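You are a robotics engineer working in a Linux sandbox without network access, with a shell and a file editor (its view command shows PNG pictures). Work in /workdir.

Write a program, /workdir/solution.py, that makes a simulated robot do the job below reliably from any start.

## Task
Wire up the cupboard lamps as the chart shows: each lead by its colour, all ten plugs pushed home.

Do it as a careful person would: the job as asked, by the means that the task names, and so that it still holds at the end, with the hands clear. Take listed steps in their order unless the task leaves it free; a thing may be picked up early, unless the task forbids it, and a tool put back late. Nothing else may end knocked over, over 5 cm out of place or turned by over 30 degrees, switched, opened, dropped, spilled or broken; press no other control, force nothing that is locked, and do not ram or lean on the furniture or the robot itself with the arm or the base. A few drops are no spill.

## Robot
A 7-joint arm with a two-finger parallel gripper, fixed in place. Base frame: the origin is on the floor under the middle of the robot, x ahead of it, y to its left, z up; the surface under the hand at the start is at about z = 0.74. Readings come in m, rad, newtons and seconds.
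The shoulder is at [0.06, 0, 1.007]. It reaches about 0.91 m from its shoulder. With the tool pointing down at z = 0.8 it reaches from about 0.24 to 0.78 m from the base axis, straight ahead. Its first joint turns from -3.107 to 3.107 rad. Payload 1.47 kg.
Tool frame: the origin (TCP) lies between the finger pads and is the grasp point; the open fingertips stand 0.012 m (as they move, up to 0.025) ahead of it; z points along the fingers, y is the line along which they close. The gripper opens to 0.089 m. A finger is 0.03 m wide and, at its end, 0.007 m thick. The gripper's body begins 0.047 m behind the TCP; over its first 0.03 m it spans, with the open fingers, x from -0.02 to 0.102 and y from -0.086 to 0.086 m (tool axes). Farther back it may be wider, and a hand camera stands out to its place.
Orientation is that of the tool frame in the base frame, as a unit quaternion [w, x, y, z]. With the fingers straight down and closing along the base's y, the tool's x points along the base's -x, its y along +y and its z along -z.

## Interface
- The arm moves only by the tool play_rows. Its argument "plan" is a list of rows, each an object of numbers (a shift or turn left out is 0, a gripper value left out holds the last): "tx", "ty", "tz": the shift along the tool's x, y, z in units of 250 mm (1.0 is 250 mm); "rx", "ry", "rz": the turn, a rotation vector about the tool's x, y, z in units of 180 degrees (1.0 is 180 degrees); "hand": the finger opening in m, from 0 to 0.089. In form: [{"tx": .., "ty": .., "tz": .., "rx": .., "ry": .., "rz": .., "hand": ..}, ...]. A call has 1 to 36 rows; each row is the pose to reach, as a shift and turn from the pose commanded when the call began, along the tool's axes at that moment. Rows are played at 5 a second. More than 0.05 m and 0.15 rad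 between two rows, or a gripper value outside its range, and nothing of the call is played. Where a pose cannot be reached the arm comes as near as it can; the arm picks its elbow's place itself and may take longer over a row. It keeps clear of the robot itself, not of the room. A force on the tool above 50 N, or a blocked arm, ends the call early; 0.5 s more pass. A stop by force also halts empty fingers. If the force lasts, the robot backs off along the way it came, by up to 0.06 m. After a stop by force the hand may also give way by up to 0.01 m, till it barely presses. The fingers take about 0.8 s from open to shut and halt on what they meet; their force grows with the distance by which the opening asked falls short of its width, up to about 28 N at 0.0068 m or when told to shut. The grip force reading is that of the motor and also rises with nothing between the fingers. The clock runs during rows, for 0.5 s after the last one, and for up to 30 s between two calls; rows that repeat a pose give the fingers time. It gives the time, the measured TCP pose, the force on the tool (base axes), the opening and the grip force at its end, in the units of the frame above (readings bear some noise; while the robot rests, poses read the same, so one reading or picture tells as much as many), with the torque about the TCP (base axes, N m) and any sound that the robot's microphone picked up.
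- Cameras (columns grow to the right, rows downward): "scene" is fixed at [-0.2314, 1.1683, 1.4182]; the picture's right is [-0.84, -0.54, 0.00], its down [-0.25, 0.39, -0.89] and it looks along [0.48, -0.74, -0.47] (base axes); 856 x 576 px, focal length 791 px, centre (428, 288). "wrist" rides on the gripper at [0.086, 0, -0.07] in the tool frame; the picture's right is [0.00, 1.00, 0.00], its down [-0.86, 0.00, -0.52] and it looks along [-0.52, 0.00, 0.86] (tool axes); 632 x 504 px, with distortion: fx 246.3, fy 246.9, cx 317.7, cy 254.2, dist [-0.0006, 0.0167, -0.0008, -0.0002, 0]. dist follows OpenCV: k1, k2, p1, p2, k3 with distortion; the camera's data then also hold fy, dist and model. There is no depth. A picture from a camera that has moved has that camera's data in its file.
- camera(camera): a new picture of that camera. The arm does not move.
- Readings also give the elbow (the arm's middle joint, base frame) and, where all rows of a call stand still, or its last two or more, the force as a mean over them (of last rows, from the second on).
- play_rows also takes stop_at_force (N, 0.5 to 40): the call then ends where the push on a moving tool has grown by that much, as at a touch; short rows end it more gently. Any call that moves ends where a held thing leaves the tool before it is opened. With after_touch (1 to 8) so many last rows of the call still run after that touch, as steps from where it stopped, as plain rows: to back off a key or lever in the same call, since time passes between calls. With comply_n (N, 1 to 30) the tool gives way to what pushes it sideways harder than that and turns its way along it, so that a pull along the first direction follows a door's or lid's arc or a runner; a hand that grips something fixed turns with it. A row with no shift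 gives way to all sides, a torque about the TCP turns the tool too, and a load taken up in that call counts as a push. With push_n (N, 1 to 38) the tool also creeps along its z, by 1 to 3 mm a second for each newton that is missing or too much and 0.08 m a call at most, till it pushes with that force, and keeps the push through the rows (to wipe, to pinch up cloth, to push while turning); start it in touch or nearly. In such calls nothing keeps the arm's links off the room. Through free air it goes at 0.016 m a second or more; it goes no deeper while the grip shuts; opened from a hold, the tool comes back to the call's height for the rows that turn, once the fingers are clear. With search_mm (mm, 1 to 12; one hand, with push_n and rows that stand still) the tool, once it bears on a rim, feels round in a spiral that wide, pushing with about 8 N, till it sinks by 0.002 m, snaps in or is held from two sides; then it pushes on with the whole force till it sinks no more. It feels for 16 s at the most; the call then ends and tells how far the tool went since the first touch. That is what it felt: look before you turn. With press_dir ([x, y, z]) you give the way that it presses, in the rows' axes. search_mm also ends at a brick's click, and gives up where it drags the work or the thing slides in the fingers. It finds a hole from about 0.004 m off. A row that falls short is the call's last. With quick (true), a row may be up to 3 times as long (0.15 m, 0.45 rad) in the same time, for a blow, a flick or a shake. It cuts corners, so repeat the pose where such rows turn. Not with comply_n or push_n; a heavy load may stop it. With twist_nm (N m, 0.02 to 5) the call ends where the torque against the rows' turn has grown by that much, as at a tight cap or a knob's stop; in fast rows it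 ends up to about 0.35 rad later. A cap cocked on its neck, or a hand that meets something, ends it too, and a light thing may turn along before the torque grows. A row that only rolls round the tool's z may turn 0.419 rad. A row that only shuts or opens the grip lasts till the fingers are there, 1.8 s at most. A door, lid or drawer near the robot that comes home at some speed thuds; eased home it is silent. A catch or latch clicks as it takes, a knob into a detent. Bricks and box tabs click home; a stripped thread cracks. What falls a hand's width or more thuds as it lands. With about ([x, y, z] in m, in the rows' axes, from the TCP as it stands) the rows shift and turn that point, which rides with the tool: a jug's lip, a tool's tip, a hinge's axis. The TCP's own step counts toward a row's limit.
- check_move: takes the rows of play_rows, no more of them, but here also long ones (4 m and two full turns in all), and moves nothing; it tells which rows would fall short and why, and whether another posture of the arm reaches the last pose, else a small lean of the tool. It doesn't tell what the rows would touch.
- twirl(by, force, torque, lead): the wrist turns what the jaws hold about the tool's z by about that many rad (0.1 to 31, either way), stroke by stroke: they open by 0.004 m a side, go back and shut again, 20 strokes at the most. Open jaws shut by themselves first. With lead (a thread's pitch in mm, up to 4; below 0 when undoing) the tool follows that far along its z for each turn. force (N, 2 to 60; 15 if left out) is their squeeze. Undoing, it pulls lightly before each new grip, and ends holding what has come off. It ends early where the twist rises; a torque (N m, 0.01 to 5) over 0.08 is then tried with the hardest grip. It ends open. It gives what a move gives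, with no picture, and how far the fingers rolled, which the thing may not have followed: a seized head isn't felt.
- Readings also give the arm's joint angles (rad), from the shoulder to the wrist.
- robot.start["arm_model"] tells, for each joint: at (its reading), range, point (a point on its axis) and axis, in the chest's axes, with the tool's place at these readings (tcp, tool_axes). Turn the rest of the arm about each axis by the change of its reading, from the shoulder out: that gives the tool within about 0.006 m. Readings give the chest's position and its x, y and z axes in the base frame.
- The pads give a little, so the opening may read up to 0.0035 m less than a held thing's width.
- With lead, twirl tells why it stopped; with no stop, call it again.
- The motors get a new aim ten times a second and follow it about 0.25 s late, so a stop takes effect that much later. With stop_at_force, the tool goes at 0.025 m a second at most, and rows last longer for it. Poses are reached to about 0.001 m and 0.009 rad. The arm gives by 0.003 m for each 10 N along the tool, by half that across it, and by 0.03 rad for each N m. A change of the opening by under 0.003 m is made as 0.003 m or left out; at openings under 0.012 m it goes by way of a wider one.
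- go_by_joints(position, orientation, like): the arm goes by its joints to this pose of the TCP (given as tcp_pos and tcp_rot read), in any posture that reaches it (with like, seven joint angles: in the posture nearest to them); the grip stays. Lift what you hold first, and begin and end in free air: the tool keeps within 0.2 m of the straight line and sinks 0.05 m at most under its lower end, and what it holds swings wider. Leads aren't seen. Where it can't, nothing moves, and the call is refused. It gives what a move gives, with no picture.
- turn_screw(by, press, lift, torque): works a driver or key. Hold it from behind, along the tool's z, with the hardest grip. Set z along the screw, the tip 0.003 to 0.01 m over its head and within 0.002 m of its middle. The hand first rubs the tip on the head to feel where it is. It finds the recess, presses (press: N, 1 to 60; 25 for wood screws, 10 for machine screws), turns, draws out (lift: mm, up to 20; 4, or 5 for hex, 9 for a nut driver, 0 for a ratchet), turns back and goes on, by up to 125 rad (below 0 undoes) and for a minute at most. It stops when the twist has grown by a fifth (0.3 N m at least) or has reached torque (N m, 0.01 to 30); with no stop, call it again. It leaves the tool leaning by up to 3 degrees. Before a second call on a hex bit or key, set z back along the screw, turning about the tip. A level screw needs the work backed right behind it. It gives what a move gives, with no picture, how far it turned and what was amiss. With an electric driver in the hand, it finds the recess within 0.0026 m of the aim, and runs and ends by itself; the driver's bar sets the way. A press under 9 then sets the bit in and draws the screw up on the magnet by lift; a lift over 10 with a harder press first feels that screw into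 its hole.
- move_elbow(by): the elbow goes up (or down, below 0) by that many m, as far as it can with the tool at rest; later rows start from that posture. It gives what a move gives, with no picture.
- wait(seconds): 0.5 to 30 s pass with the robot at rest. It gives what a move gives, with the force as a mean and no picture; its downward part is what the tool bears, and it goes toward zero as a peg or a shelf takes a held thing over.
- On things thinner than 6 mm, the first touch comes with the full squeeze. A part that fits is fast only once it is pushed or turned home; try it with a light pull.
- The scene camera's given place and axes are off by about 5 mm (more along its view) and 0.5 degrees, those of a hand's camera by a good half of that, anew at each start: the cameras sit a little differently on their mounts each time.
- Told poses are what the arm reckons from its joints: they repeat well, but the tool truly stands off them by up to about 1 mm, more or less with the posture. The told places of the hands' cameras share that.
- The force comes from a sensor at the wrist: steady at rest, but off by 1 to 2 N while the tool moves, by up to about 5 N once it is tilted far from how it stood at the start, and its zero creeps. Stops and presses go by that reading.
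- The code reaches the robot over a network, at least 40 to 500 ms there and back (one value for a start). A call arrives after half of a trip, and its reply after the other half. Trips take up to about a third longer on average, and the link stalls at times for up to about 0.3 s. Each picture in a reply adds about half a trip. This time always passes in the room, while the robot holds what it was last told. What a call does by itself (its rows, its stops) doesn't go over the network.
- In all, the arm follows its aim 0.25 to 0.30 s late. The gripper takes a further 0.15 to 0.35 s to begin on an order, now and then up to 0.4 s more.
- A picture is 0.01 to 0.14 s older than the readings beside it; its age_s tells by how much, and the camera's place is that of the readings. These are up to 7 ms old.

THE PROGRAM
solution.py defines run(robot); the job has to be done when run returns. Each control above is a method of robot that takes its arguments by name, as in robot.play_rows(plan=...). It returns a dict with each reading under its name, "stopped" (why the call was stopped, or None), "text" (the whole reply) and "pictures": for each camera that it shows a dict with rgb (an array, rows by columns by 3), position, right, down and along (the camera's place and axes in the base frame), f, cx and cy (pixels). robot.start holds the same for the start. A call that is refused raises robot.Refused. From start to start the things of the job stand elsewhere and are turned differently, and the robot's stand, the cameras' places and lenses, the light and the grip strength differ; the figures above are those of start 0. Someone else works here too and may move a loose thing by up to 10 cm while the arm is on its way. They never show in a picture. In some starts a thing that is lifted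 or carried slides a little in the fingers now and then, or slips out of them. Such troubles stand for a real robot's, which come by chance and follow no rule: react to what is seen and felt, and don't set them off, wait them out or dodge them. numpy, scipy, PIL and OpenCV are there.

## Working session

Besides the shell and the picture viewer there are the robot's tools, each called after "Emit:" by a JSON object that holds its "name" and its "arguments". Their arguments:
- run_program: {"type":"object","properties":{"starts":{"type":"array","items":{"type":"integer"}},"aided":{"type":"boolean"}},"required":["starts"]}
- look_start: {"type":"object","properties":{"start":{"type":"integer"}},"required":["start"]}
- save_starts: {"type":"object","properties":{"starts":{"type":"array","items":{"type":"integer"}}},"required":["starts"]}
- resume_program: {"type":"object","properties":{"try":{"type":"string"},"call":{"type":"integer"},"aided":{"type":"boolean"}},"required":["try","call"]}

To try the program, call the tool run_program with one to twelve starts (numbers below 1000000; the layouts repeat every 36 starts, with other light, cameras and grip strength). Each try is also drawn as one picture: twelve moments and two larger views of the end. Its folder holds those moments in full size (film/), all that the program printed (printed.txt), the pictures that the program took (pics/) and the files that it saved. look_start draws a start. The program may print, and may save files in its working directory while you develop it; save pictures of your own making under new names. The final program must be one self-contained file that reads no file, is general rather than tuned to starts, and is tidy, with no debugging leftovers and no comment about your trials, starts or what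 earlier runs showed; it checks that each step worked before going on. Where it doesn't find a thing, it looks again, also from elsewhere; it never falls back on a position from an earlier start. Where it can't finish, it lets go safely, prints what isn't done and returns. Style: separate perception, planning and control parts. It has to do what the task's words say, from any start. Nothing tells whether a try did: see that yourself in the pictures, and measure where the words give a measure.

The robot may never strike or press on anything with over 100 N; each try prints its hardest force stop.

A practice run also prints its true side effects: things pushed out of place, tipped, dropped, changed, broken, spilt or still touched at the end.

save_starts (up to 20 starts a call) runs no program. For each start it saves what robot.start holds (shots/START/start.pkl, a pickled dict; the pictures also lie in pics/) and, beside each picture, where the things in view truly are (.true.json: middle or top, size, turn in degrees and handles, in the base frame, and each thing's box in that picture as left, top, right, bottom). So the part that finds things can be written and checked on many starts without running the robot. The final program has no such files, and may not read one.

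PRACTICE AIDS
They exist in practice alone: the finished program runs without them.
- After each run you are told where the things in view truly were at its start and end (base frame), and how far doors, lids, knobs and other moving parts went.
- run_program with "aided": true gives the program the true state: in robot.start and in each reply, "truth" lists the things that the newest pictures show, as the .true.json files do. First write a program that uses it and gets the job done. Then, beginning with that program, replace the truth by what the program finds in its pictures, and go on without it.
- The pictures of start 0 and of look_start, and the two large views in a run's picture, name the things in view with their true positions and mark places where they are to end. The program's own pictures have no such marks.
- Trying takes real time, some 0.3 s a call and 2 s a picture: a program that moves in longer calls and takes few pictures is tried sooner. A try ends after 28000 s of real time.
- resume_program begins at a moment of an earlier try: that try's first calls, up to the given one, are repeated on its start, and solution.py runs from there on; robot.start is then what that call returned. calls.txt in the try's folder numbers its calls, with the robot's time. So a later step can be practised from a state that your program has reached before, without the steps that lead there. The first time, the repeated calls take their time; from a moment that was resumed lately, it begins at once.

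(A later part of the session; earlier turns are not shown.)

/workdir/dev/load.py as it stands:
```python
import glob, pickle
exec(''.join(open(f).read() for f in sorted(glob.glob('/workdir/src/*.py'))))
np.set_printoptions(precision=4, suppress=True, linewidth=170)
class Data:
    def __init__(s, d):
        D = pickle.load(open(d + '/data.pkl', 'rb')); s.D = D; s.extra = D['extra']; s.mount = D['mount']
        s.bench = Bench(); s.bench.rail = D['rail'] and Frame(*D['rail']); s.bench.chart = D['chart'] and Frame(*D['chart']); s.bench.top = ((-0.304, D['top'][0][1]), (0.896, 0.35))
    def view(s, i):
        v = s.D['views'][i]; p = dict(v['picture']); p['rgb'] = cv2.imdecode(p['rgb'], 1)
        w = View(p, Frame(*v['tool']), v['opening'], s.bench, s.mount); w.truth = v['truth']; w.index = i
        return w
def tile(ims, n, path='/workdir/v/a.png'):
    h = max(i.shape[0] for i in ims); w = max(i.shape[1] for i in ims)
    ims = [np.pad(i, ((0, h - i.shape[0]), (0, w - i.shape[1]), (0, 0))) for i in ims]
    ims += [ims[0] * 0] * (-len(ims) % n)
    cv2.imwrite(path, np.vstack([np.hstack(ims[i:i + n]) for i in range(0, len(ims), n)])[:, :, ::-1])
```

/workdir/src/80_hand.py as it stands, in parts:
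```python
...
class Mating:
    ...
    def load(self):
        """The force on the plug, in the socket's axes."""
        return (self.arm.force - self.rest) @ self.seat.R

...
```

Emit:
{"name": "run_program", "arguments": {"starts": [241,242,243,244,245,246]}}

```text
start 241: the program ran to its end; ended at 904 s after 549 calls; force stops 0; side effects: none; picture: runs/036_start241/film.png
truly, at the start (base frame, m): black lead middle [0.44, 0.528, 0.743]; black plug middle [0.436, 0.629, 0.746], turned -87.0 degrees; black plug middle [0.445, 0.426, 0.746], turned -86.0 degrees; grey lead middle [0.393, 0.476, 0.743]; grey plug middle [0.394, 0.578, 0.746], turned -91.0 degrees; grey plug middle [0.392, 0.375, 0.746], turned -93.0 degrees; red lead middle [0.461, 0.206, 0.745]; red plug middle [0.482, 0.316, 0.746], turned -97.0 degrees; red plug middle [0.428, 0.1, 0.746], turned -123.0 degrees; yellow lead middle [0.474, 0.097, 0.743]; yellow plug middle [0.456, 0.283, 0.746], turned 103.0 degrees; yellow plug middle [0.49, -0.089, 0.746], turned 105.0 degrees; blue lead middle [0.7, 0.293, 0.742]; blue plug middle [0.674, 0.563, 0.746], turned -162.0 degrees; blue plug middle [0.726, 0.022, 0.746], turned -136.0 degrees
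truly, at the end (base frame, m): black lead middle [0.461, 0.498, 0.769]; black plug middle [0.516, 0.541, 0.776], turned 70.0 degrees; black plug middle [0.515, 0.456, 0.776], turned -20.0 degrees; grey lead middle [0.461, 0.364, 0.767]; grey plug middle [0.516, 0.406, 0.776], turned -12.0 degrees; grey plug middle [0.515, 0.321, 0.776], turned -152.0 degrees; red lead middle [0.458, 0.154, 0.767]; red plug middle [0.516, 0.101, 0.776], turned 35.0 degrees; red plug middle [0.516, 0.206, 0.776], turned -96.0 degrees; yellow lead middle [0.44, 0.125, 0.757]; yellow plug middle [0.515, 0.241, 0.775], turned -3.0 degrees; yellow plug middle [0.516, 0.001, 0.776], turned -90.0 degrees; blue lead middle [0.411, 0.091, 0.755]; blue plug middle [0.516, -0.099, 0.776], turned 90.0 degrees; blue plug middle [0.515, 0.276, 0.776], turned -178.0 degrees
All ten plugs are home.

start 242: the program ran to its end; ended at 916 s after 512 calls; force stops 0; side effects: none; picture: runs/036_start242/film.png
truly, at the start (base frame, m): black lead middle [0.522, 0.381, 0.743]; black plug middle [0.516, 0.482, 0.746], turned -86.0 degrees; black plug middle [0.527, 0.279, 0.746], turned -85.0 degrees; grey lead middle [0.44, 0.37, 0.743]; grey plug middle [0.42, 0.47, 0.746], turned -79.0 degrees; grey plug middle [0.461, 0.271, 0.746], turned -81.0 degrees; red lead middle [0.443, 0.089, 0.743]; red plug middle [0.484, 0.193, 0.746], turned -117.0 degrees; red plug middle [0.402, -0.015, 0.746], turned -113.0 degrees; yellow lead middle [0.484, 0.007, 0.743]; yellow plug middle [0.531, 0.188, 0.746], turned 171.0 degrees; yellow plug middle [0.438, -0.174, 0.746], turned -175.0 degrees; blue lead middle [0.733, 0.167, 0.742]; blue plug middle [0.764, 0.437, 0.746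], turned -174.0 degrees; blue plug middle [0.702, -0.103, 0.746], turned -148.0 degrees
truly, at the end (base frame, m): black lead middle [0.511, 0.399, 0.768]; black plug middle [0.565, 0.441, 0.776], turned -172.0 degrees; black plug middle [0.566, 0.356, 0.776], turned -121.0 degrees; grey lead middle [0.511, 0.264, 0.767]; grey plug middle [0.566, 0.221, 0.776], turned 76.0 degrees; grey plug middle [0.565, 0.306, 0.775], turned 166.0 degrees; red lead middle [0.508, 0.054, 0.767]; red plug middle [0.566, 0.001, 0.776], turned 8.0 degrees; red plug middle [0.566, 0.106, 0.776], turned 89.0 degrees; yellow lead middle [0.49, 0.021, 0.756]; yellow plug middle [0.566, -0.099, 0.776], turned 6.0 degrees; yellow plug middle [0.566, 0.141, 0.776], turned 90.0 degrees; blue lead middle [0.461, -0.008, 0.755]; blue plug middle [0.566, -0.199, 0.776], turned 90.0 degrees; blue plug middle [0.566, 0.176, 0.776], turned 152.0 degrees
All ten plugs are home.

start 243: the program ran to its end; ended at 963 s after 534 calls; force stops 0; side effects: none; picture: runs/036_start243/film.png
truly, at the start (base frame, m): black lead middle [0.339, 0.51, 0.743]; black plug middle [0.384, 0.601, 0.746], turned -119.0 degrees; black plug middle [0.293, 0.419, 0.746], turned -118.0 degrees; grey lead middle [0.407, 0.578, 0.743]; grey plug middle [0.382, 0.676, 0.746], turned 55.0 degrees; grey plug middle [0.429, 0.478, 0.746], turned 50.0 degrees; red lead middle [0.447, 0.242, 0.743]; red plug middle [0.441, 0.353, 0.746], turned -92.0 degrees; red plug middle [0.454, 0.13, 0.746], turned -88.0 degrees; yellow lead middle [0.439, 0.037, 0.743]; yellow plug middle [0.432, 0.224, 0.746], turned -180.0 degrees; yellow plug middle [0.445, -0.149, 0.746], turned -166.0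 degrees; blue lead middle [0.639, 0.334, 0.742]; blue plug middle [0.658, 0.605, 0.746], turned -172.0 degrees; blue plug middle [0.62, 0.063, 0.746], turned -146.0 degrees; wiring chart middle [0.775, 0.328, 0.873], turned -91.0 degrees
truly, at the end (base frame, m): black lead middle [0.411, 0.548, 0.769]; black plug middle [0.465, 0.506, 0.776], turned -179.0 degrees; black plug middle [0.466, 0.591, 0.776], turned 80.0 degrees; grey lead middle [0.41, 0.414, 0.77]; grey plug middle [0.466, 0.456, 0.776], turned -77.0 degrees; grey plug middle [0.466, 0.371, 0.776], turned -105.0 degrees; red lead middle [0.409, 0.204, 0.766]; red plug middle [0.466, 0.256, 0.776], turned 90.0 degrees; red plug middle [0.466, 0.151, 0.776], turned -78.0 degrees; yellow lead middle [0.39, 0.175, 0.758]; yellow plug middle [0.466, 0.051, 0.776], turned 90.0 degrees; yellow plug middle [0.466, 0.291, 0.776], turned 90.0 degrees; blue lead middle [0.361, 0.141, 0.755]; blue plug middle [0.466, -0.049, 0.776], turned 90.0 degrees; blue plug middle [0.465, 0.326, 0.776], turned -167.0 degrees
All ten plugs are home.

start 244: the program ran to its end; ended at 803 s after 510 calls; force stops 0; side effects: none; picture: runs/036_start244/film.png
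truly, at the start (base frame, m): black lead middle [0.442, 0.497, 0.743]; black plug middle [0.434, 0.599, 0.746], turned -85.0 degrees; black plug middle [0.449, 0.396, 0.746], turned -84.0 degrees; grey lead middle [0.341, 0.55, 0.743]; grey plug middle [0.327, 0.651, 0.746], turned -83.0 degrees; grey plug middle [0.354, 0.449, 0.746], turned -85.0 degrees; red lead middle [0.448, 0.181, 0.743]; red plug middle [0.43, 0.292, 0.746], turned -86.0 degrees; red plug middle [0.466, 0.071, 0.746], turned -82.0 degrees; yellow lead middle [0.367, 0.203, 0.743]; yellow plug middle [0.397, 0.388, 0.746], turned 176.0 degrees; yellow plug middle [0.336, 0.019, 0.746], turned -169.0 degrees; blue lead middle [0.694, 0.306, 0.742]; blue plug middle [0.679, 0.577, 0.746], turned -165.0 degrees; blue plug middle [0.71, 0.035, 0.746], turned -138.0 degrees
truly, at the end (base frame, m): black lead middle [0.46, 0.549, 0.77]; black plug middle [0.516, 0.591, 0.776], turned 85.0 degrees; black plug middle [0.516, 0.506, 0.776], turned -165.0 degrees; grey lead middle [0.461, 0.414, 0.766]; grey plug middle [0.516, 0.371, 0.776], turned 78.0 degrees; grey plug middle [0.515, 0.456, 0.775], turned -177.0 degrees; red lead middle [0.458, 0.204, 0.766]; red plug middle [0.516, 0.151, 0.776], turned 118.0 degrees; red plug middle [0.516, 0.256, 0.776], turned 177.0 degrees; yellow lead middle [0.44, 0.174, 0.757]; yellow plug middle [0.515, 0.291, 0.775], turned 1.0 degrees; yellow plug middle [0.516, 0.051, 0.776], turned -90.0 degrees; blue lead middle [0.411, 0.139, 0.754]; blue plug middle [0.516, -0.049, 0.776], turned 90.0 degrees; blue plug middle [0.515, 0.326, 0.775], turned -180.0 degrees
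All ten plugs are home.

start 245: the program ran to its end; ended at 774 s after 514 calls; force stops 0; side effects: none; picture: runs/036_start245/film.png
truly, at the start (base frame, m): black lead middle [0.48, 0.518, 0.743]; black plug middle [0.497, 0.618, 0.746], turned -99.0 degrees; black plug middle [0.463, 0.418, 0.746], turned -98.0 degrees; grey lead middle [0.378, 0.499, 0.743]; grey plug middle [0.397, 0.598, 0.746], turned -101.0 degrees; grey plug middle [0.358, 0.399, 0.746], turned -104.0 degrees; red lead middle [0.439, 0.112, 0.743]; red plug middle [0.427, 0.223, 0.746], turned -89.0 degrees; red plug middle [0.451, 0.001, 0.746], turned -85.0 degrees; yellow lead middle [0.376, 0.129, 0.743]; yellow plug middle [0.357, 0.314, 0.746], turned -168.0 degrees; yellow plug middle [0.396, -0.057, 0.746], turned -154.0 degrees; blue lead middle [0.68, 0.217, 0.742]; blue plug middle [0.658, 0.488, 0.746], turned -163.0 degrees; blue plug middle [0.702, -0.054, 0.746], turned -137.0 degrees
truly, at the end (base frame, m): black lead middle [0.461, 0.549, 0.768]; black plug middle [0.516, 0.506, 0.776], turned 123.0 degrees; black plug middle [0.516, 0.591, 0.776], turned -90.0 degrees; grey lead middle [0.461, 0.414, 0.768]; grey plug middle [0.516, 0.371, 0.776], turned 82.0 degrees; grey plug middle [0.516, 0.456, 0.776], turned 100.0 degrees; red lead middle [0.459, 0.204, 0.766]; red plug middle [0.516, 0.151, 0.776], turned 96.0 degrees; red plug middle [0.516, 0.256, 0.776], turned 92.0 degrees; yellow lead middle [0.44, 0.175, 0.758]; yellow plug middle [0.516, 0.051, 0.776], turned 90.0 degrees; yellow plug middle [0.516, 0.291, 0.776], turned 91.0 degrees; blue lead middle [0.411, 0.14, 0.755]; blue plug middle [0.516, -0.049, 0.776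], turned 90.0 degrees; blue plug middle [0.516, 0.326, 0.776], turned 122.0 degrees
All ten plugs are home.

start 246: the program ran to its end; ended at 771 s after 508 calls; force stops 0; side effects: none; picture: runs/036_start246/film.png
truly, at the start (base frame, m): black lead middle [0.448, 0.464, 0.743]; black plug middle [0.452, 0.566, 0.746], turned -91.0 degrees; black plug middle [0.444, 0.362, 0.746], turned -91.0 degrees; grey lead middle [0.34, 0.38, 0.743]; grey plug middle [0.341, 0.481, 0.746], turned -91.0 degrees; grey plug middle [0.339, 0.278, 0.746], turned -93.0 degrees; red lead middle [0.441, 0.014, 0.745]; red plug middle [0.41, 0.122, 0.746], turned -77.0 degrees; red plug middle [0.473, -0.093, 0.746], turned -72.0 degrees; yellow lead middle [0.433, 0.016, 0.743]; yellow plug middle [0.494, 0.191, 0.746], turned -173.0 degrees; yellow plug middle [0.384, -0.159, 0.746], turned -140.0 degrees; blue lead middle [0.713, 0.2, 0.742]; blue plug middle [0.717, 0.472, 0.746], turned -169.0 degrees; blue plug middle [0.709, -0.072, 0.746], turned -142.0 degrees
truly, at the end (base frame, m): black lead middle [0.461, 0.448, 0.768]; black plug middle [0.516, 0.491, 0.776], turned -61.0 degrees; black plug middle [0.516, 0.406, 0.776], turned -23.0 degrees; grey lead middle [0.461, 0.314, 0.768]; grey plug middle [0.516, 0.356, 0.776], turned -72.0 degrees; grey plug middle [0.516, 0.271, 0.776], turned -105.0 degrees; red lead middle [0.458, 0.104, 0.767]; red plug middle [0.516, 0.051, 0.776], turned 92.0 degrees; red plug middle [0.516, 0.156, 0.776], turned 110.0 degrees; yellow lead middle [0.44, 0.071, 0.756]; yellow plug middle [0.516, 0.191, 0.776], turned -90.0 degrees; yellow plug middle [0.516, -0.049, 0.776], turned -152.0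 degrees; blue lead middle [0.411, 0.04, 0.755]; blue plug middle [0.516, -0.149, 0.776], turned 90.0 degrees; blue plug middle [0.516, 0.226, 0.776], turned 143.0 degrees
All ten plugs are home.
```

```bash
cd /workdir && python3 dev/lg.py 036 && grep -c leant runs/036_*/log.txt
```

```text
036_start241: |44 red 10N |90 red 12N |135 gre 16N |187 gre 10N |230 bla 13N |279 bla 20N |327 yel 15N |375 yel 18N |437 blu miss feel 16N |499 blu miss feel 13N t=904.1 real=1104 cpu=35.2323 rss 473
036_start242: |46 red 15N |96 red 8N |138 bla 15N |187 bla 16N |232 gre 8N |276 gre 9N |317 yel 9N |362 yel 14N |421 blu 16N |471 blu 15N t=915.4 real=1071 cpu=35.6774 rss 470
036_start243: |44 bla 9N |89 bla 14N |136 red 11N |182 red 8N |225 gre 17N |277 gre 9N |319 yel 17N |371 yel 13N |429 blu miss feel 15N |495 blu 11N t=962.9 real=1144 cpu=37.5151 rss 479
036_start244: |43 red 12N |89 red 8N |130 bla 11N |176 bla 10N |219 gre 16N |268 gre 13N |311 yel 15N |360 yel 18N |421 blu 14N |473 blu 10N t=802.5 real=1000 cpu=35.6411 rss 470
036_start245: |43 bla 13N |93 bla 13N |138 gre 8N |182 gre 12N |226 red 7N |273 red 9N |315 yel 17N |366 yel 10N |424 blu 11N |473 blu 17N t=774.0 real=951 cpu=36.6894 rss 468
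036_start246: |46 bla 16N |95 bla 16N |142 gre 9N |187 gre 12N |230 red 9N |274 red 10N |317 yel 14N |365 yel 9N |421 blu 11N |470 blu 10N t=770.5 real=958 cpu=33.9289 rss 471
runs/036_start241/log.txt:0
runs/036_start242/log.txt:0
runs/036_start243/log.txt:0
runs/036_start244/log.txt:0
runs/036_start245/log.txt:0
runs/036_start246/log.txt:0
```

Emit:
{"name": "run_program", "arguments": {"starts": [247,249,250,251,275]}}

```text
start 247: the program ran to its end; ended at 857 s after 544 calls; force stops 0; side effects: none; picture: runs/037_start247/film.png
truly, at the start (base frame, m): black lead middle [0.399, 0.369, 0.743]; black plug middle [0.344, 0.454, 0.746], turned -62.0 degrees; black plug middle [0.455, 0.284, 0.746], turned 125.0 degrees; grey lead middle [0.446, 0.4, 0.743]; grey plug middle [0.488, 0.493, 0.746], turned -117.0 degrees; grey plug middle [0.404, 0.307, 0.746], turned -117.0 degrees; red lead middle [0.463, 0.092, 0.743]; red plug middle [0.495, 0.199, 0.746], turned -125.0 degrees; red plug middle [0.42, -0.011, 0.746], turned -92.0 degrees; yellow lead middle [0.421, 0.055, 0.743]; yellow plug middle [0.369, 0.235, 0.746], turned 117.0 degrees; yellow plug middle [0.472, -0.124, 0.746], turned 138.0 degrees; blue lead middle [0.677, 0.251, 0.742]; blue plug middle [0.649, 0.522, 0.746], turned -162.0 degrees; blue plug middle [0.705, -0.019, 0.746], turned -136.0 degrees
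truly, at the end (base frame, m): black lead middle [0.471, 0.458, 0.79]; black plug middle [0.515, 0.407, 0.777], turned 168.0 degrees; black plug middle [0.515, 0.491, 0.775], turned -174.0 degrees; grey lead middle [0.461, 0.314, 0.768]; grey plug middle [0.516, 0.356, 0.776], turned -178.0 degrees; grey plug middle [0.516, 0.271, 0.776], turned 124.0 degrees; red lead middle [0.458, 0.104, 0.767]; red plug middle [0.516, 0.051, 0.776], turned 153.0 degrees; red plug middle [0.516, 0.156, 0.776], turned -104.0 degrees; yellow lead middle [0.44, 0.075, 0.758]; yellow plug middle [0.516, -0.049, 0.776], turned 90.0 degrees; yellow plug middle [0.516, 0.191, 0.776], turned 123.0 degrees; blue lead middle [0.411, 0.041, 0.755]; blue plug middle [0.516, -0.149, 0.776], turned 90.0 degrees; blue plug middle [0.516, 0.226, 0.776], turned -125.0 degrees
Setback with grey: the lead could not be moved on.
All ten plugs are home.

start 249: the program ran to its end; ended at 743 s after 513 calls; force stops 0; side effects: none; picture: runs/037_start249/film.png
truly, at the start (base frame, m): black lead middle [0.503, 0.295, 0.743]; black plug middle [0.452, 0.383, 0.746], turned 114.0 degrees; black plug middle [0.554, 0.207, 0.746], turned 115.0 degrees; grey lead middle [0.529, 0.402, 0.743]; grey plug middle [0.54, 0.503, 0.746], turned -106.0 degrees; grey plug middle [0.522, 0.301, 0.746], turned -109.0 degrees; red lead middle [0.518, 0.001, 0.745]; red plug middle [0.523, 0.113, 0.746], turned -26.0 degrees; red plug middle [0.513, -0.11, 0.747], turned -92.0 degrees; yellow lead middle [0.514, -0.022, 0.743]; yellow plug middle [0.461, 0.157, 0.746], turned -107.0 degrees; yellow plug middle [0.569, -0.199, 0.746], turned -88.0 degrees; blue lead middle [0.767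, 0.111, 0.742]; blue plug middle [0.786, -0.16, 0.746], turned -137.0 degrees
truly, at the end (base frame, m): black lead middle [0.561, 0.399, 0.769]; black plug middle [0.615, 0.441, 0.776], turned -179.0 degrees; black plug middle [0.616, 0.356, 0.776], turned -14.0 degrees; grey lead middle [0.561, 0.264, 0.768]; grey plug middle [0.615, 0.221, 0.776], turned -3.0 degrees; grey plug middle [0.616, 0.306, 0.776], turned -100.0 degrees; red lead middle [0.558, 0.054, 0.767]; red plug middle [0.616, 0.001, 0.776], turned -149.0 degrees; red plug middle [0.616, 0.106, 0.776], turned 60.0 degrees; yellow lead middle [0.54, 0.025, 0.758]; yellow plug middle [0.616, -0.099, 0.776], turned 90.0 degrees; yellow plug middle [0.616, 0.141, 0.776], turned 137.0 degrees; blue lead middle [0.511, -0.009, 0.755]; blue plug middle [0.616, -0.199, 0.776], turned 90.0 degrees; blue plug middle [0.616, 0.176, 0.776], turned 134.0 degrees
All ten plugs are home.

start 250: the program ran to its end; ended at 762 s after 522 calls; force stops 0; side effects: none; picture: runs/037_start250/film.png
truly, at the start (base frame, m): black lead middle [0.452, 0.34, 0.743]; black plug middle [0.452, 0.442, 0.746], turned -89.0 degrees; black plug middle [0.452, 0.239, 0.746], turned -89.0 degrees; grey lead middle [0.339, 0.398, 0.743]; grey plug middle [0.339, 0.5, 0.746], turned -90.0 degrees; grey plug middle [0.339, 0.296, 0.746], turned -92.0 degrees; red lead middle [0.307, 0.131, 0.743]; red plug middle [0.309, 0.243, 0.746], turned -105.0 degrees; red plug middle [0.301, 0.02, 0.746], turned -87.0 degrees; yellow lead middle [0.314, -0.014, 0.743]; yellow plug middle [0.335, 0.172, 0.746], turned -136.0 degrees; yellow plug middle [0.288, -0.199, 0.746], turned -135.0 degrees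; blue lead middle [0.628, 0.19, 0.742]; blue plug middle [0.606, 0.461, 0.746], turned -163.0 degrees; blue plug middle [0.651, -0.08, 0.746], turned -137.0 degrees
truly, at the end (base frame, m): black lead middle [0.411, 0.398, 0.766]; black plug middle [0.465, 0.356, 0.775], turned 68.0 degrees; black plug middle [0.465, 0.441, 0.776], turned 169.0 degrees; grey lead middle [0.411, 0.264, 0.768]; grey plug middle [0.466, 0.221, 0.776], turned 95.0 degrees; grey plug middle [0.466, 0.306, 0.776], turned 80.0 degrees; red lead middle [0.408, 0.054, 0.766]; red plug middle [0.465, 0.106, 0.775], turned 2.0 degrees; red plug middle [0.466, 0.001, 0.776], turned -31.0 degrees; yellow lead middle [0.39, 0.025, 0.757]; yellow plug middle [0.466, 0.141, 0.776], turned -15.0 degrees; yellow plug middle [0.466, -0.099, 0.776], turned -90.0 degrees; blue lead middle [0.361, -0.01, 0.755]; blue plug middle [0.466, -0.199, 0.776], turned 90.0 degrees; blue plug middle [0.466, 0.176, 0.776], turned 128.0 degrees
Setback with black: the black plug is not where it was.
All ten plugs are home.

start 251: the program ran to its end; ended at 844 s after 553 calls; force stops 0; side effects: none; picture: runs/037_start251/film.png
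truly, at the start (base frame, m): black lead middle [0.302, 0.362, 0.744]; black plug middle [0.351, 0.451, 0.746], turned -36.0 degrees; black plug middle [0.252, 0.273, 0.747], turned -121.0 degrees; grey lead middle [0.299, 0.449, 0.743]; grey plug middle [0.285, 0.55, 0.746], turned 100.0 degrees; grey plug middle [0.312, 0.348, 0.746], turned 47.0 degrees; red lead middle [0.379, -0.003, 0.743]; red plug middle [0.37, 0.108, 0.746], turned -91.0 degrees; red plug middle [0.388, -0.115, 0.746], turned -87.0 degrees; yellow lead middle [0.28, 0.162, 0.743]; yellow plug middle [0.259, 0.347, 0.746], turned 100.0 degrees; yellow plug middle [0.298, -0.024, 0.746], turned 142.0 degrees; blue lead middle [0.612, 0.2, 0.742]; blue plug middle [0.59, 0.47, 0.746], turned -113.0 degrees; blue plug middle [0.641, -0.07, 0.746], turned -104.0 degrees
truly, at the end (base frame, m): black lead middle [0.361, 0.449, 0.768]; black plug middle [0.415, 0.406, 0.776], turned 19.0 degrees; black plug middle [0.416, 0.491, 0.776], turned -89.0 degrees; grey lead middle [0.361, 0.314, 0.768]; grey plug middle [0.416, 0.356, 0.776], turned -21.0 degrees; grey plug middle [0.416, 0.271, 0.776], turned -105.0 degrees; red lead middle [0.359, 0.104, 0.766]; red plug middle [0.416, 0.051, 0.776], turned 62.0 degrees; red plug middle [0.416, 0.156, 0.776], turned -85.0 degrees; yellow lead middle [0.34, 0.071, 0.756]; yellow plug middle [0.416, 0.191, 0.776], turned -90.0 degrees; yellow plug middle [0.416, -0.049, 0.776], turned -116.0 degrees; blue lead middle [0.312, 0.042, 0.754]; blue plug middle [0.416, 0.226, 0.776], turned 7.0 degrees; blue plug middle [0.416, -0.149, 0.776], turned -90.0 degrees
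All ten plugs are home.

start 275: the program ran to its end; ended at 1544 s after 960 calls; force stops 0; side effects: none; picture: runs/037_start275/film.png
truly, at the start (base frame, m): black lead middle [0.431, 0.527, 0.743]; black plug middle [0.432, 0.629, 0.746], turned -89.0 degrees; black plug middle [0.43, 0.425, 0.746], turned -89.0 degrees; grey lead middle [0.475, 0.596, 0.743]; grey plug middle [0.459, 0.696, 0.746], turned -81.0 degrees; grey plug middle [0.492, 0.495, 0.746], turned -83.0 degrees; red lead middle [0.444, 0.147, 0.743]; red plug middle [0.443, 0.259, 0.746], turned -95.0 degrees; red plug middle [0.445, 0.035, 0.746], turned -91.0 degrees; yellow lead middle [0.367, 0.168, 0.743]; yellow plug middle [0.393, 0.353, 0.746], turned 178.0 degrees; yellow plug middle [0.342, -0.017, 0.746], turned -168.0 degrees; blue lead middle [0.656, 0.339, 0.742]; blue plug middle [0.648, 0.611, 0.746], turned -166.0 degrees; blue plug middle [0.664, 0.068, 0.746], turned -140.0 degrees
truly, at the end (base frame, m): black lead middle [0.46, 0.549, 0.77]; black plug middle [0.515, 0.591, 0.776], turned 84.0 degrees; black plug middle [0.516, 0.506, 0.776], turned -145.0 degrees; grey lead middle [0.494, 0.605, 0.743]; grey plug middle [0.494, 0.706, 0.746], turned -40.0 degrees; grey plug middle [0.492, 0.503, 0.746], turned -75.0 degrees; red lead middle [0.458, 0.204, 0.766]; red plug middle [0.516, 0.151, 0.776], turned 53.0 degrees; red plug middle [0.515, 0.256, 0.775], turned -177.0 degrees; yellow lead middle [0.44, 0.175, 0.757]; yellow plug middle [0.515, 0.291, 0.776], turned -5.0 degrees; yellow plug middle [0.516, 0.051, 0.776], turned -90.0 degrees; blue lead middle [0.411, 0.14, 0.754]; blue plug middle [0.516, -0.049, 0.776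], turned 90.0 degrees; blue plug middle [0.515, 0.326, 0.775], turned -176.0 degrees; wiring chart middle [0.841, 0.311, 0.873], turned -86.0 degrees
Setback with grey: the fingers did not close on the plug.
Setback with grey: the grey plug is not where it was.
Setback with grey: the grey plug is not where it was.
Setback with grey: the grey plug is not where it was.
Setback with grey: the grey plug is not where it was.
Setback with grey: the grey plug is not where it was.
Setback with grey: the grey plug is not where it was.
Setback with grey: the grey plug is not where it was.
Setback with grey: the grey plug is not where it was.
Setback with grey: the fingers did not close on the plug.
Setback with grey: no plug that can be taken is in sight.
Setback with grey: no plug that can be taken is in sight.
Setback with grey: no plug that can be taken is in sight.
Setback with grey: no plug that can be taken is in sight.
Setback with grey: no plug that can be taken is in sight.
Setback with grey: no plug that can be taken is in sight.
Setback with grey: no plug that can be taken is in sight.
Setback with grey: no plug that can be taken is in sight.
Setback with grey: no plug that can be taken is in sight.
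Setback with grey: no plug that can be taken is in sight.
Setback with grey: no plug that can be taken is in sight.
Setback with grey: no plug that can be taken is in sight.
Setback with grey: no plug that can be taken is in sight.
Setback with grey: no plug that can be taken is in sight.
Not done: no plug is home in dimmer OUT, splitter IN.
```

```bash
cd /workdir && python3 dev/lg.py 037 | cut -c1-420; grep -n -E "^(>|!) (find_plugs|_recognise|approach|step)|view [0-9]+" runs/037_start275/log.txt | awk '/grey/ || /step/' | cut -c1-330 | head -40
```

```text
037_start247: |43 red 11N |90 red 13N |134 bla 10N |181 bla 15N |230 gre !236 the lead could not be moved on
    |256 gre 12N |305 gre 11N |350 yel 10N |398 yel 11N |456 blu 11N |504 blu 14N t=856.7 real=1080 cpu=43.4381 rss 470
037_start249: |45 bla 11N |91 bla 11N |135 gre 17N |183 gre 12N |226 red 9N |272 red 15N |318 yel 17N |369 yel 12N |426 blu 11N |475 blu 10N t=742.7 real=974 cpu=38.5261 rss 476
037_start250: |46 red 10N |91 red 8N |133 gre 11N |177 gre 9N !217 the black plug is not where it was
    |231 bla 14N |282 bla 17N |330 yel 14N |377 yel 12N |435 blu 10N |483 blu 10N t=762.4 real=980 cpu=42.0979 rss 471
037_start251: |46 gre 14N |93 gre miss feel 15N |150 bla 12N |197 bla 14N |244 red 14N |293 red 12N |340 yel 15N |390 yel 12N |448 blu 14N |499 blu miss feel 17N t=844.1 real=1093 cpu=39.0702 rss 470
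037_start275: |42 red 12N |90 red 14N |134 bla 12N |181 bla 10N |224 gre !227 the fingers did not close on the plug
    !242 the grey plug is not where it was
    insp(dimmer IN 0.0000) |259 yel 16N |308 yel 14N !349 the grey plug is not where it was
    !361 the grey plug is not where it was
    insp(dimmer IN 0.0000) |391 blu 11N |440 blu 11N !494 the grey plug is not where it was
    !521 the grey plug is not where it was
    insp(dimmer IN 0.0000) !548 the grey plug is not where it was
    !574 the grey plug is not where it was
    !601 the grey plug is not where it was
    insp(dimmer IN 0.0000) |632 gre !635 the fingers did not close on the plug
    !659 no plug that can be taken is in sight
    !681 no plug that can be taken is in sight
    insp(dimmer IN 0.0000) !706 no plug that can be taken is in sight
    !728 no plug that can be taken is in sight
    !750 no plug that can be taken is in sight
    insp(dimmer IN 0.0007) !777 no plug that can be taken is in sight
    !799 no plug that can be taken is in sight
    !821 no plug that can be taken is in sight
    insp(dimmer IN 0.0000) !846 no plug that can be taken is in sight
    !868 no plug that can be taken is in sight
    !890 no plug that can be taken is in sight
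    insp(dimmer IN 0.0005) !915 no plug that can be taken is in sight
    !937 no plug that can be taken is in sight
    !959 no plug that can be taken is in sight
    t=1543.6 real=1558 cpu=139.9397 rss 537
40:> find_plugs  -> [red F([0.4448, 0.0362, 0.7465] ypr[-90.0, 0.0, 0.0]) m0.95, red F([0.4426, 0.2595, 0.7469] ypr[91.0, 0.0, -0.0]) m0.94, yellow F([0.3418, -0.0159, 0.7464] ypr[-98.0, -0.0, -0.0]) m0.94, yellow F([0.3922, 0.3537, 0.7466] ypr[83.0, 0.0, 0.0]) m0.93, black F([0.4301, 0.4256, 0.7463] ypr[-90.0, -0.0, -1.0]) m0.9
109:> step  -> True
120:> find_plugs  -> [yellow F([0.3417, -0.0162, 0.7464] ypr[-98.0, -0.0, -0.0]) m0.94, yellow F([0.392, 0.3536, 0.7467] ypr[83.0, 0.0, 0.0]) m0.94, red F([0.4144, 0.1051, 0.7468] ypr[-85.0, 0.0, -0.0]) m0.93, black F([0.4298, 0.4259, 0.7461] ypr[-90.0, -0.0, -1.0]) m0.92, black F([0.431, 0.6294, 0.7463] ypr[90.0, -0.0, 1.0]) m0
182:> step  -> True
193:> find_plugs  -> [yellow F([0.3419, -0.0161, 0.7464] ypr[-98.0, -0.0, -0.0]) m0.94, yellow F([0.3922, 0.3536, 0.7466] ypr[83.0, 0.0, 0.0]) m0.93, black F([0.43, 0.4256, 0.7462] ypr[-90.0, -0.0, -1.0]) m0.93, black F([0.4311, 0.6294, 0.7465] ypr[90.0, -0.0, 1.0]) m0.90, grey F([0.458, 0.6964, 0.7477] ypr[99.0, 1.0, 0.0]) m0.8
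262:> step  -> True
272:> find_plugs  -> [yellow F([0.3418, -0.016, 0.7464] ypr[-98.0, -0.0, -0.0]) m0.94, yellow F([0.3921, 0.3535, 0.7468] ypr[83.0, 0.0, 0.0]) m0.94, black F([0.3656, 0.6163, 0.7466] ypr[121.0, 0.0, 1.0]) m0.92, grey F([0.458, 0.6964, 0.7473] ypr[99.0, 1.0, -0.0]) m0.89, grey F([0.4935, 0.494, 0.7472] ypr[-75.0, 0.0, -2.0]) m0.65
333:> step  -> True
343:> find_plugs  -> [yellow F([0.3416, -0.0162, 0.7464] ypr[-98.0, -0.0, -0.0]) m0.94, yellow F([0.3922, 0.3533, 0.7467] ypr[83.0, 0.0, 0.0]) m0.93, grey F([0.4582, 0.6963, 0.7474] ypr[99.0, 1.0, -0.0]) m0.89, grey F([0.4935, 0.4935, 0.7472] ypr[-76.0, 0.0, -2.0]) m0.65]
350:> _recognise  -> grey F([0.4587, 0.6963, 0.7473] ypr[99.0, 1.0, -0.0]) m0.95
353:> _recognise  -> grey F([0.4588, 0.6962, 0.7467] ypr[99.0, 0.0, -4.0]) m0.94
354:> approach grey F([0.4582, 0.6963, 0.7474] ypr[99.0, 1.0, -0.0]) m0.89 -> G(F([0.454, 0.6814, 0.7752] ypr[103.0, -18.0, 166.0]) c4.3)
358:! step  SETBACK the fingers did not close on the plug
371:> find_plugs  -> [yellow F([0.3418, -0.0163, 0.7467] ypr[-98.0, 0.0, -0.0]) m0.93, yellow F([0.3921, 0.3535, 0.7467] ypr[83.0, -0.0, 0.0]) m0.93, grey F([0.4843, 0.7037, 0.7463] ypr[87.0, -0.0, 0.0]) m0.91, grey F([0.4915, 0.5012, 0.7476] ypr[-83.0, -0.0, 1.0]) m0.85]
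379:! _recognise  SETBACK the grey plug is not where it was
380:! approach grey F([0.4843, 0.7037, 0.7463] ypr[87.0, -0.0, 0.0]) m0.91 SETBACK the grey plug is not where it was
381:! step  SETBACK the grey plug is not where it was
395:> find_plugs  -> [yellow F([0.3417, -0.0162, 0.7465] ypr[-98.0, 0.0, -0.0]) m0.94, yellow F([0.3923, 0.3537, 0.7472] ypr[83.0, 0.0, 0.0]) m0.93, grey F([0.4842, 0.7031, 0.7467] ypr[88.0, 1.0, 2.0]) m0.87, grey F([0.4913, 0.5013, 0.7476] ypr[-83.0, -2.0, -1.0]) m0.69]
466:> step  -> True
477:> find_plugs  -> [yellow F([0.4116, -0.0076, 0.7464] ypr[-88.0, -0.0, -0.0]) m0.95, grey F([0.4842, 0.7041, 0.7475] ypr[88.0, 0.0, 1.0]) m0.86, grey F([0.4936, 0.4947, 0.7469] ypr[-74.0, -0.0, -2.0]) m0.56]
537:> step  -> True
548:> find_plugs  -> [grey F([0.484, 0.7038, 0.7475] ypr[88.0, 0.0, 1.0]) m0.85, grey F([0.4935, 0.4946, 0.7468] ypr[-74.0, -0.0, -2.0]) m0.56]
553:! _recognise  SETBACK the grey plug is not where it was
554:! approach grey F([0.484, 0.7038, 0.7475] ypr[88.0, 0.0, 1.0]) m0.85 SETBACK the grey plug is not where it was
555:! step  SETBACK the grey plug is not where it was
566:> find_plugs  -> [grey F([0.4843, 0.7036, 0.7463] ypr[87.0, -0.0, -1.0]) m0.90, grey F([0.4913, 0.5012, 0.7477] ypr[-83.0, -0.0, 1.0]) m0.83]
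572:! _recognise  SETBACK the grey plug is not where it was
573:! approach grey F([0.4843, 0.7036, 0.7463] ypr[87.0, -0.0, -1.0]) m0.90 SETBACK the grey plug is not where it was
574:! step  SETBACK the grey plug is not where it was
588:> find_plugs  -> [grey F([0.4841, 0.703, 0.7466] ypr[88.0, 1.0, 2.0]) m0.87, grey F([0.4913, 0.501, 0.7478] ypr[-83.0, -2.0, -1.0]) m0.68]
670:> step  -> True
681:> find_plugs  -> [blue F([0.4007, -0.1447, 0.7465] ypr[-93.0, 0.0, -0.0]) m0.92, grey F([0.4843, 0.7039, 0.7474] ypr[88.0, 0.0, 1.0]) m0.86, grey F([0.4931, 0.4966, 0.7472] ypr[-76.0, 0.0, -2.0]) m0.63]
740:> step  -> True
750:> find_plugs  -> [grey F([0.484, 0.7041, 0.7473] ypr[88.0, 0.0, 1.0]) m0.86, grey F([0.4928, 0.4963, 0.7471] ypr[-77.0, 0.0, -2.0]) m0.64]
770:! _recognise  SETBACK the grey plug is not where it was
771:! approach grey F([0.484, 0.7041, 0.7473] ypr[88.0, 0.0, 1.0]) m0.86 SETBACK the grey plug is not where it was
772:! step  SETBACK the grey plug is not where it was
783:> find_plugs  -> [grey F([0.4843, 0.7037, 0.7463] ypr[87.0, -0.0, 0.0]) m0.90, grey F([0.4914, 0.5013, 0.7477] ypr[-83.0, -0.0, 1.0]) m0.84]
805:! _recognise  SETBACK the grey plug is not where it was
806:! approach grey F([0.4843, 0.7037, 0.7463] ypr[87.0, -0.0, 0.0]) m0.90 SETBACK the grey plug is not where it was
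```

```bash
cd /workdir && python3 dev/lg.py 037_start275 218 243 | cut -c1-200;  python3 dev/lg.py 037_start239 300 310 | head -1; grep "approach grey" runs/035_start239/log.txt | cut -c1-200; grep -n "view" runs/037_start275/log.txt | sed -n 42,62p | tr '\n' ' '
```

```text
  #218 go_b 0  t 348.4 [.403,-.0383,.9601] ypr [-.1,.1,.1] F [.7,.2,-.3] w .0221 q [-.1,-.4,-0,2.5,0,1.1,-.1] 
  #219 view 45
> check_sockets  -> {'splitter C': np.float64(8.720461880310293e-05),'sink lamp': np.float64(1.0254801054069406e-06),'dimmer IN': 0,'power unit OUT': .0}
> plan_landings yellow -> [L(splitter B F([.427,-.0392,.7464] ypr[-99,0,0]) c.18),L(splitter B F([.4097,-.036,.7464] ypr[-102,0,0]) c.24),L(splitter B F([.4444,-.0415,.7464] ypr[-96,0,0]) c.25),L(rack
> plan_landings grey -> [L(splitter IN F([.3831,.5044,.7464] ypr[126,0,0]) c.16),L(splitter IN F([.3763,.4991,.7464] ypr[129,0,0]) c.17),L(splitter IN F([.3902,.5092,.7464] ypr[123,0,0]) c.17),L(split
> plan_lay grey -> R(splitter IN [F([.4444,.6625,.8746] ypr[104,-18,166]),F([.4636,.6062,1.006] ypr[-0,-47,180])] [F([.383,.5238,1.006] ypr[-0,-47,180]),F([.383,.5238,.9724] ypr[-0,-47,180]),F([.4856,
  #220 go_b 0  t 355.3 [.4695,.6307,.8649] ypr [98.8,-14.2,0] F [.7,.1,-.4] w .0221 q [.9,1.1,0,.7,.1,1.2,-.8] 
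  #221 play 3  t 356.7 [.4692,.6311,.829] ypr [98.7,-14.3,.1] F [.9,.4,-.6] w .0221 q [.9,1.1,.1,.8,.1,1.1,-.8] 
  #222 view 46
> _recognise  -> grey F([.4587,.6963,.7473] ypr[99,1,-0]) m.95
  #223 play 4  t 359.7 [.4449,.6625,.8264] ypr [104,-17.7,-14.6] F [1.1,.1,-.4] w .0221 q [1.1,.9,-0,1.2,.1,.6,-.8] 
  #224 view 47
> _recognise  -> grey F([.4588,.6962,.7467] ypr[99,0,-4]) m.94
> approach grey F([.4582,.6963,.7474] ypr[99,1,-0]) m.89 -> G(F([.454,.6814,.7752] ypr[103,-18,166]) c4.3)
  #225 play 3  t 361.8 [.4496,.6728,.7983] ypr [103.4,-17.7,-14.6] F [1.1,.1,-.5] w .0221 q [1.1,1,-0,1.1,.1,.6,-.8] 
  #226 play 10 {5} t 364.6 [.4539,.6821,.7755] ypr [103.4,-17.7,-14.6] F [.9,.1,-.6] w .0221 q [1.1,1.1,-0,1,.1,.6,-.8] 
  #227 play 1  t 366.8 [.4536,.6813,.7744] ypr [103.3,-17.9,-14.4] F [1,.4,-.4] w .0 q [1,1.1,-0,1,.1,.6,-.8] ['stopped in row 1: the held thing left the tool; the commanded pose is now the measured o
! step  SETBACK the fingers did not close on the plug
  #228 play 1  t 368.1 [.4537,.6814,.7745] ypr [103.3,-17.9,-14.4] F [1.1,.1,-.8] w .0221 q [1,1.1,-0,1,.1,.6,-.8] 
  #229 play 5  t 369.9 [.4434,.6618,.825] ypr [103.3,-17.9,-14.4] F [.7,.2,-.7] w .0221 q [1,.9,-0,1.2,.1,.6,-.8] 
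  #230 play 2  t 371.3 [.4438,.6624,.8651] ypr [103.3,-17.9,-14.4] F [.9,0,-1.1] w .0221 q [1,.9,-0,1.2,0,.7,-.8] 
  #231 go_b 0  t 374.4 [.4035,.5916,.9601] ypr [-.2,-.3,0] F [.8,.1,-.5] w .0221 q [1.1,.9,-0,.7,0,1.5,1] 
  #232 view 48
  #233 play 8  t 377.3 [.4033,.3616,.9599] ypr [0,0,0] F [1,.1,-.1] w .0221 q [.9,.1,-.1,1.9,0,1.1,.8] 
  #234 view 49
  #235 go_b 0  t 380.0 [.4038,.1325,.9599] ypr [.1,-.1,.2] F [.7,.3,-.6] w .0221 q [.4,-.3,0,2.4,0,1.1,.4] 
  #236 view 50
  #237 go_b 0  t 382.1 [.4029,-.0981,.96] ypr [.1,-.1,.2] F [.6,.4,-.5] w .0221 q [-.3,-.4,-0,2.4,0,1.1,-.3] 
  #238 view 51
> check_sockets  -> {'splitter C': 0,'sink lamp': 0,'dimmer IN': 0,'power unit OUT': .0}
> plan_landings yellow -> [L(splitter B F([.427,-.0392,.7464] ypr[-99,0,0]) c.18),L(splitter B F([.4097,-.036,.7464] ypr[-102,0,0]) c.24),L(splitter B F([.4444,-.0415,.7464] ypr[-96,0,0]) c.25),L(rack
> plan_landings grey -> [L(splitter IN F([.3831,.5044,.7464] ypr[126,0,0]) c.16),L(splitter IN F([.3763,.4991,.7464] ypr[129,0,0]) c.17),L(splitter IN F([.3902,.5092,.7464] ypr[123,0,0]) c.17),L(split
> plan_lay grey -> R(splitter IN [F([.464,.6735,.8735] ypr[92,-18,166]),F([.4636,.6161,1.006] ypr[-0,-47,180])] [F([.383,.5238,1.006] ypr[-0,-47,180]),F([.383,.5238,.9724] ypr[-0,-47,180]),F([.4856,.3
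  #239 go_b 0  t 388.0 [.2582,.3029,.977] ypr [87.4,.2,-0] F [.7,.5,-.4] w .0221 q [1,-.4,0,2.4,0,1.1,-.5] 
  #240 go_b 0  t 389.7 [.2591,.3006,.9769] ypr [87.4,-.2,0] F [.6,.3,-.2] w .0221 q [1,-.4,0,2.4,0,1.1,-.5] 
  #241 play 13  t 393.1 [.4811,.6381,.8278] ypr [87.6,-14.1,-.1] F [.8,-.1,-.2] w .0221 q [.9,1.2,0,.7,.1,1.1,-.6] 
  #242 view 52
! _recognise  SETBACK the grey plug is not where it was
! approach grey F([.4843,.7037,.7463] ypr[87,-0,0]) m.91 SETBACK the grey plug is not where it was
! step  SETBACK the grey plug is not where it was
  #243 play 6  t 395.8 [.4397,.6289,.956] ypr [59.1,-14.4,-.2] F [1,.5,-.8] w .0221 q [1.1,.8,-.1,1,.1,1.1,-0] 
> approach grey F([0.4575, 0.6966, 0.7463] ypr[100.0, 1.0, 0.0]) m0.90 -> G(F([0.454, 0.6813, 0.7751] ypr[103.0, -18.0, 166.0]) c4.6)
> approach grey F([0.3671, 0.348, 0.7474] ypr[-119.0, -0.0, -0.0]) m0.83 -> G(F([0.3702, 0.3526, 0.7668] ypr[-118.0, 0.0, -180.0]) c0.2)
290:  #189 view 41 335:  #213 view 42 337:  #215 view 43 339:  #217 view 44 341:  #219 view 45 349:  #222 view 46 352:  #224 view 47 363:  #232 view 48 365:  #234 view 49 367:  #236 view 50 369:  #238 view 51 378:  #242 view 52 383:  #244 view 53 385:  #246 view 54 387:  #248 view 55 389:  #250 view 56 392:  #253 view 57 402:  #257 view 58 405:  #259 view 59 412:  #264 view 60 419:  #270 view 61 
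```

```bash
cd /workdir && cat > dev/t1.py <<'E'
exec(open('dev/load.py').read())
D=Data('runs/037_start275'); b=D.bench
ims=[D.view(i).rgb for i in (46,47,48,52)]
tile(ims,2)
E
python3 dev/t1.py; sed -n 355,358p runs/037_start275/log.txt | cut -c1-500
```

```text
  #225 play 3  t 361.8 [0.4496, 0.6728, 0.7983] ypr [103.4, -17.7, -14.6] F [1.1, 0.1, -0.5] w 0.0221 q [1.1, 1.0, -0.0, 1.1, 0.1, 0.6, -0.8] 
  #226 play 10 {'stop_at_force': 5} t 364.6 [0.4539, 0.6821, 0.7755] ypr [103.4, -17.7, -14.6] F [0.9, 0.1, -0.6] w 0.0221 q [1.1, 1.1, -0.0, 1.0, 0.1, 0.6, -0.8] 
  #227 play 1  t 366.8 [0.4536, 0.6813, 0.7744] ypr [103.3, -17.9, -14.4] F [1.0, 0.4, -0.4] w 0.0 q [1.0, 1.1, -0.0, 1.0, 0.1, 0.6, -0.8] ['stopped in row 1: the held thing left the tool; the commanded pose is now the measured one']
! step  SETBACK the fingers did not close on the plug
```

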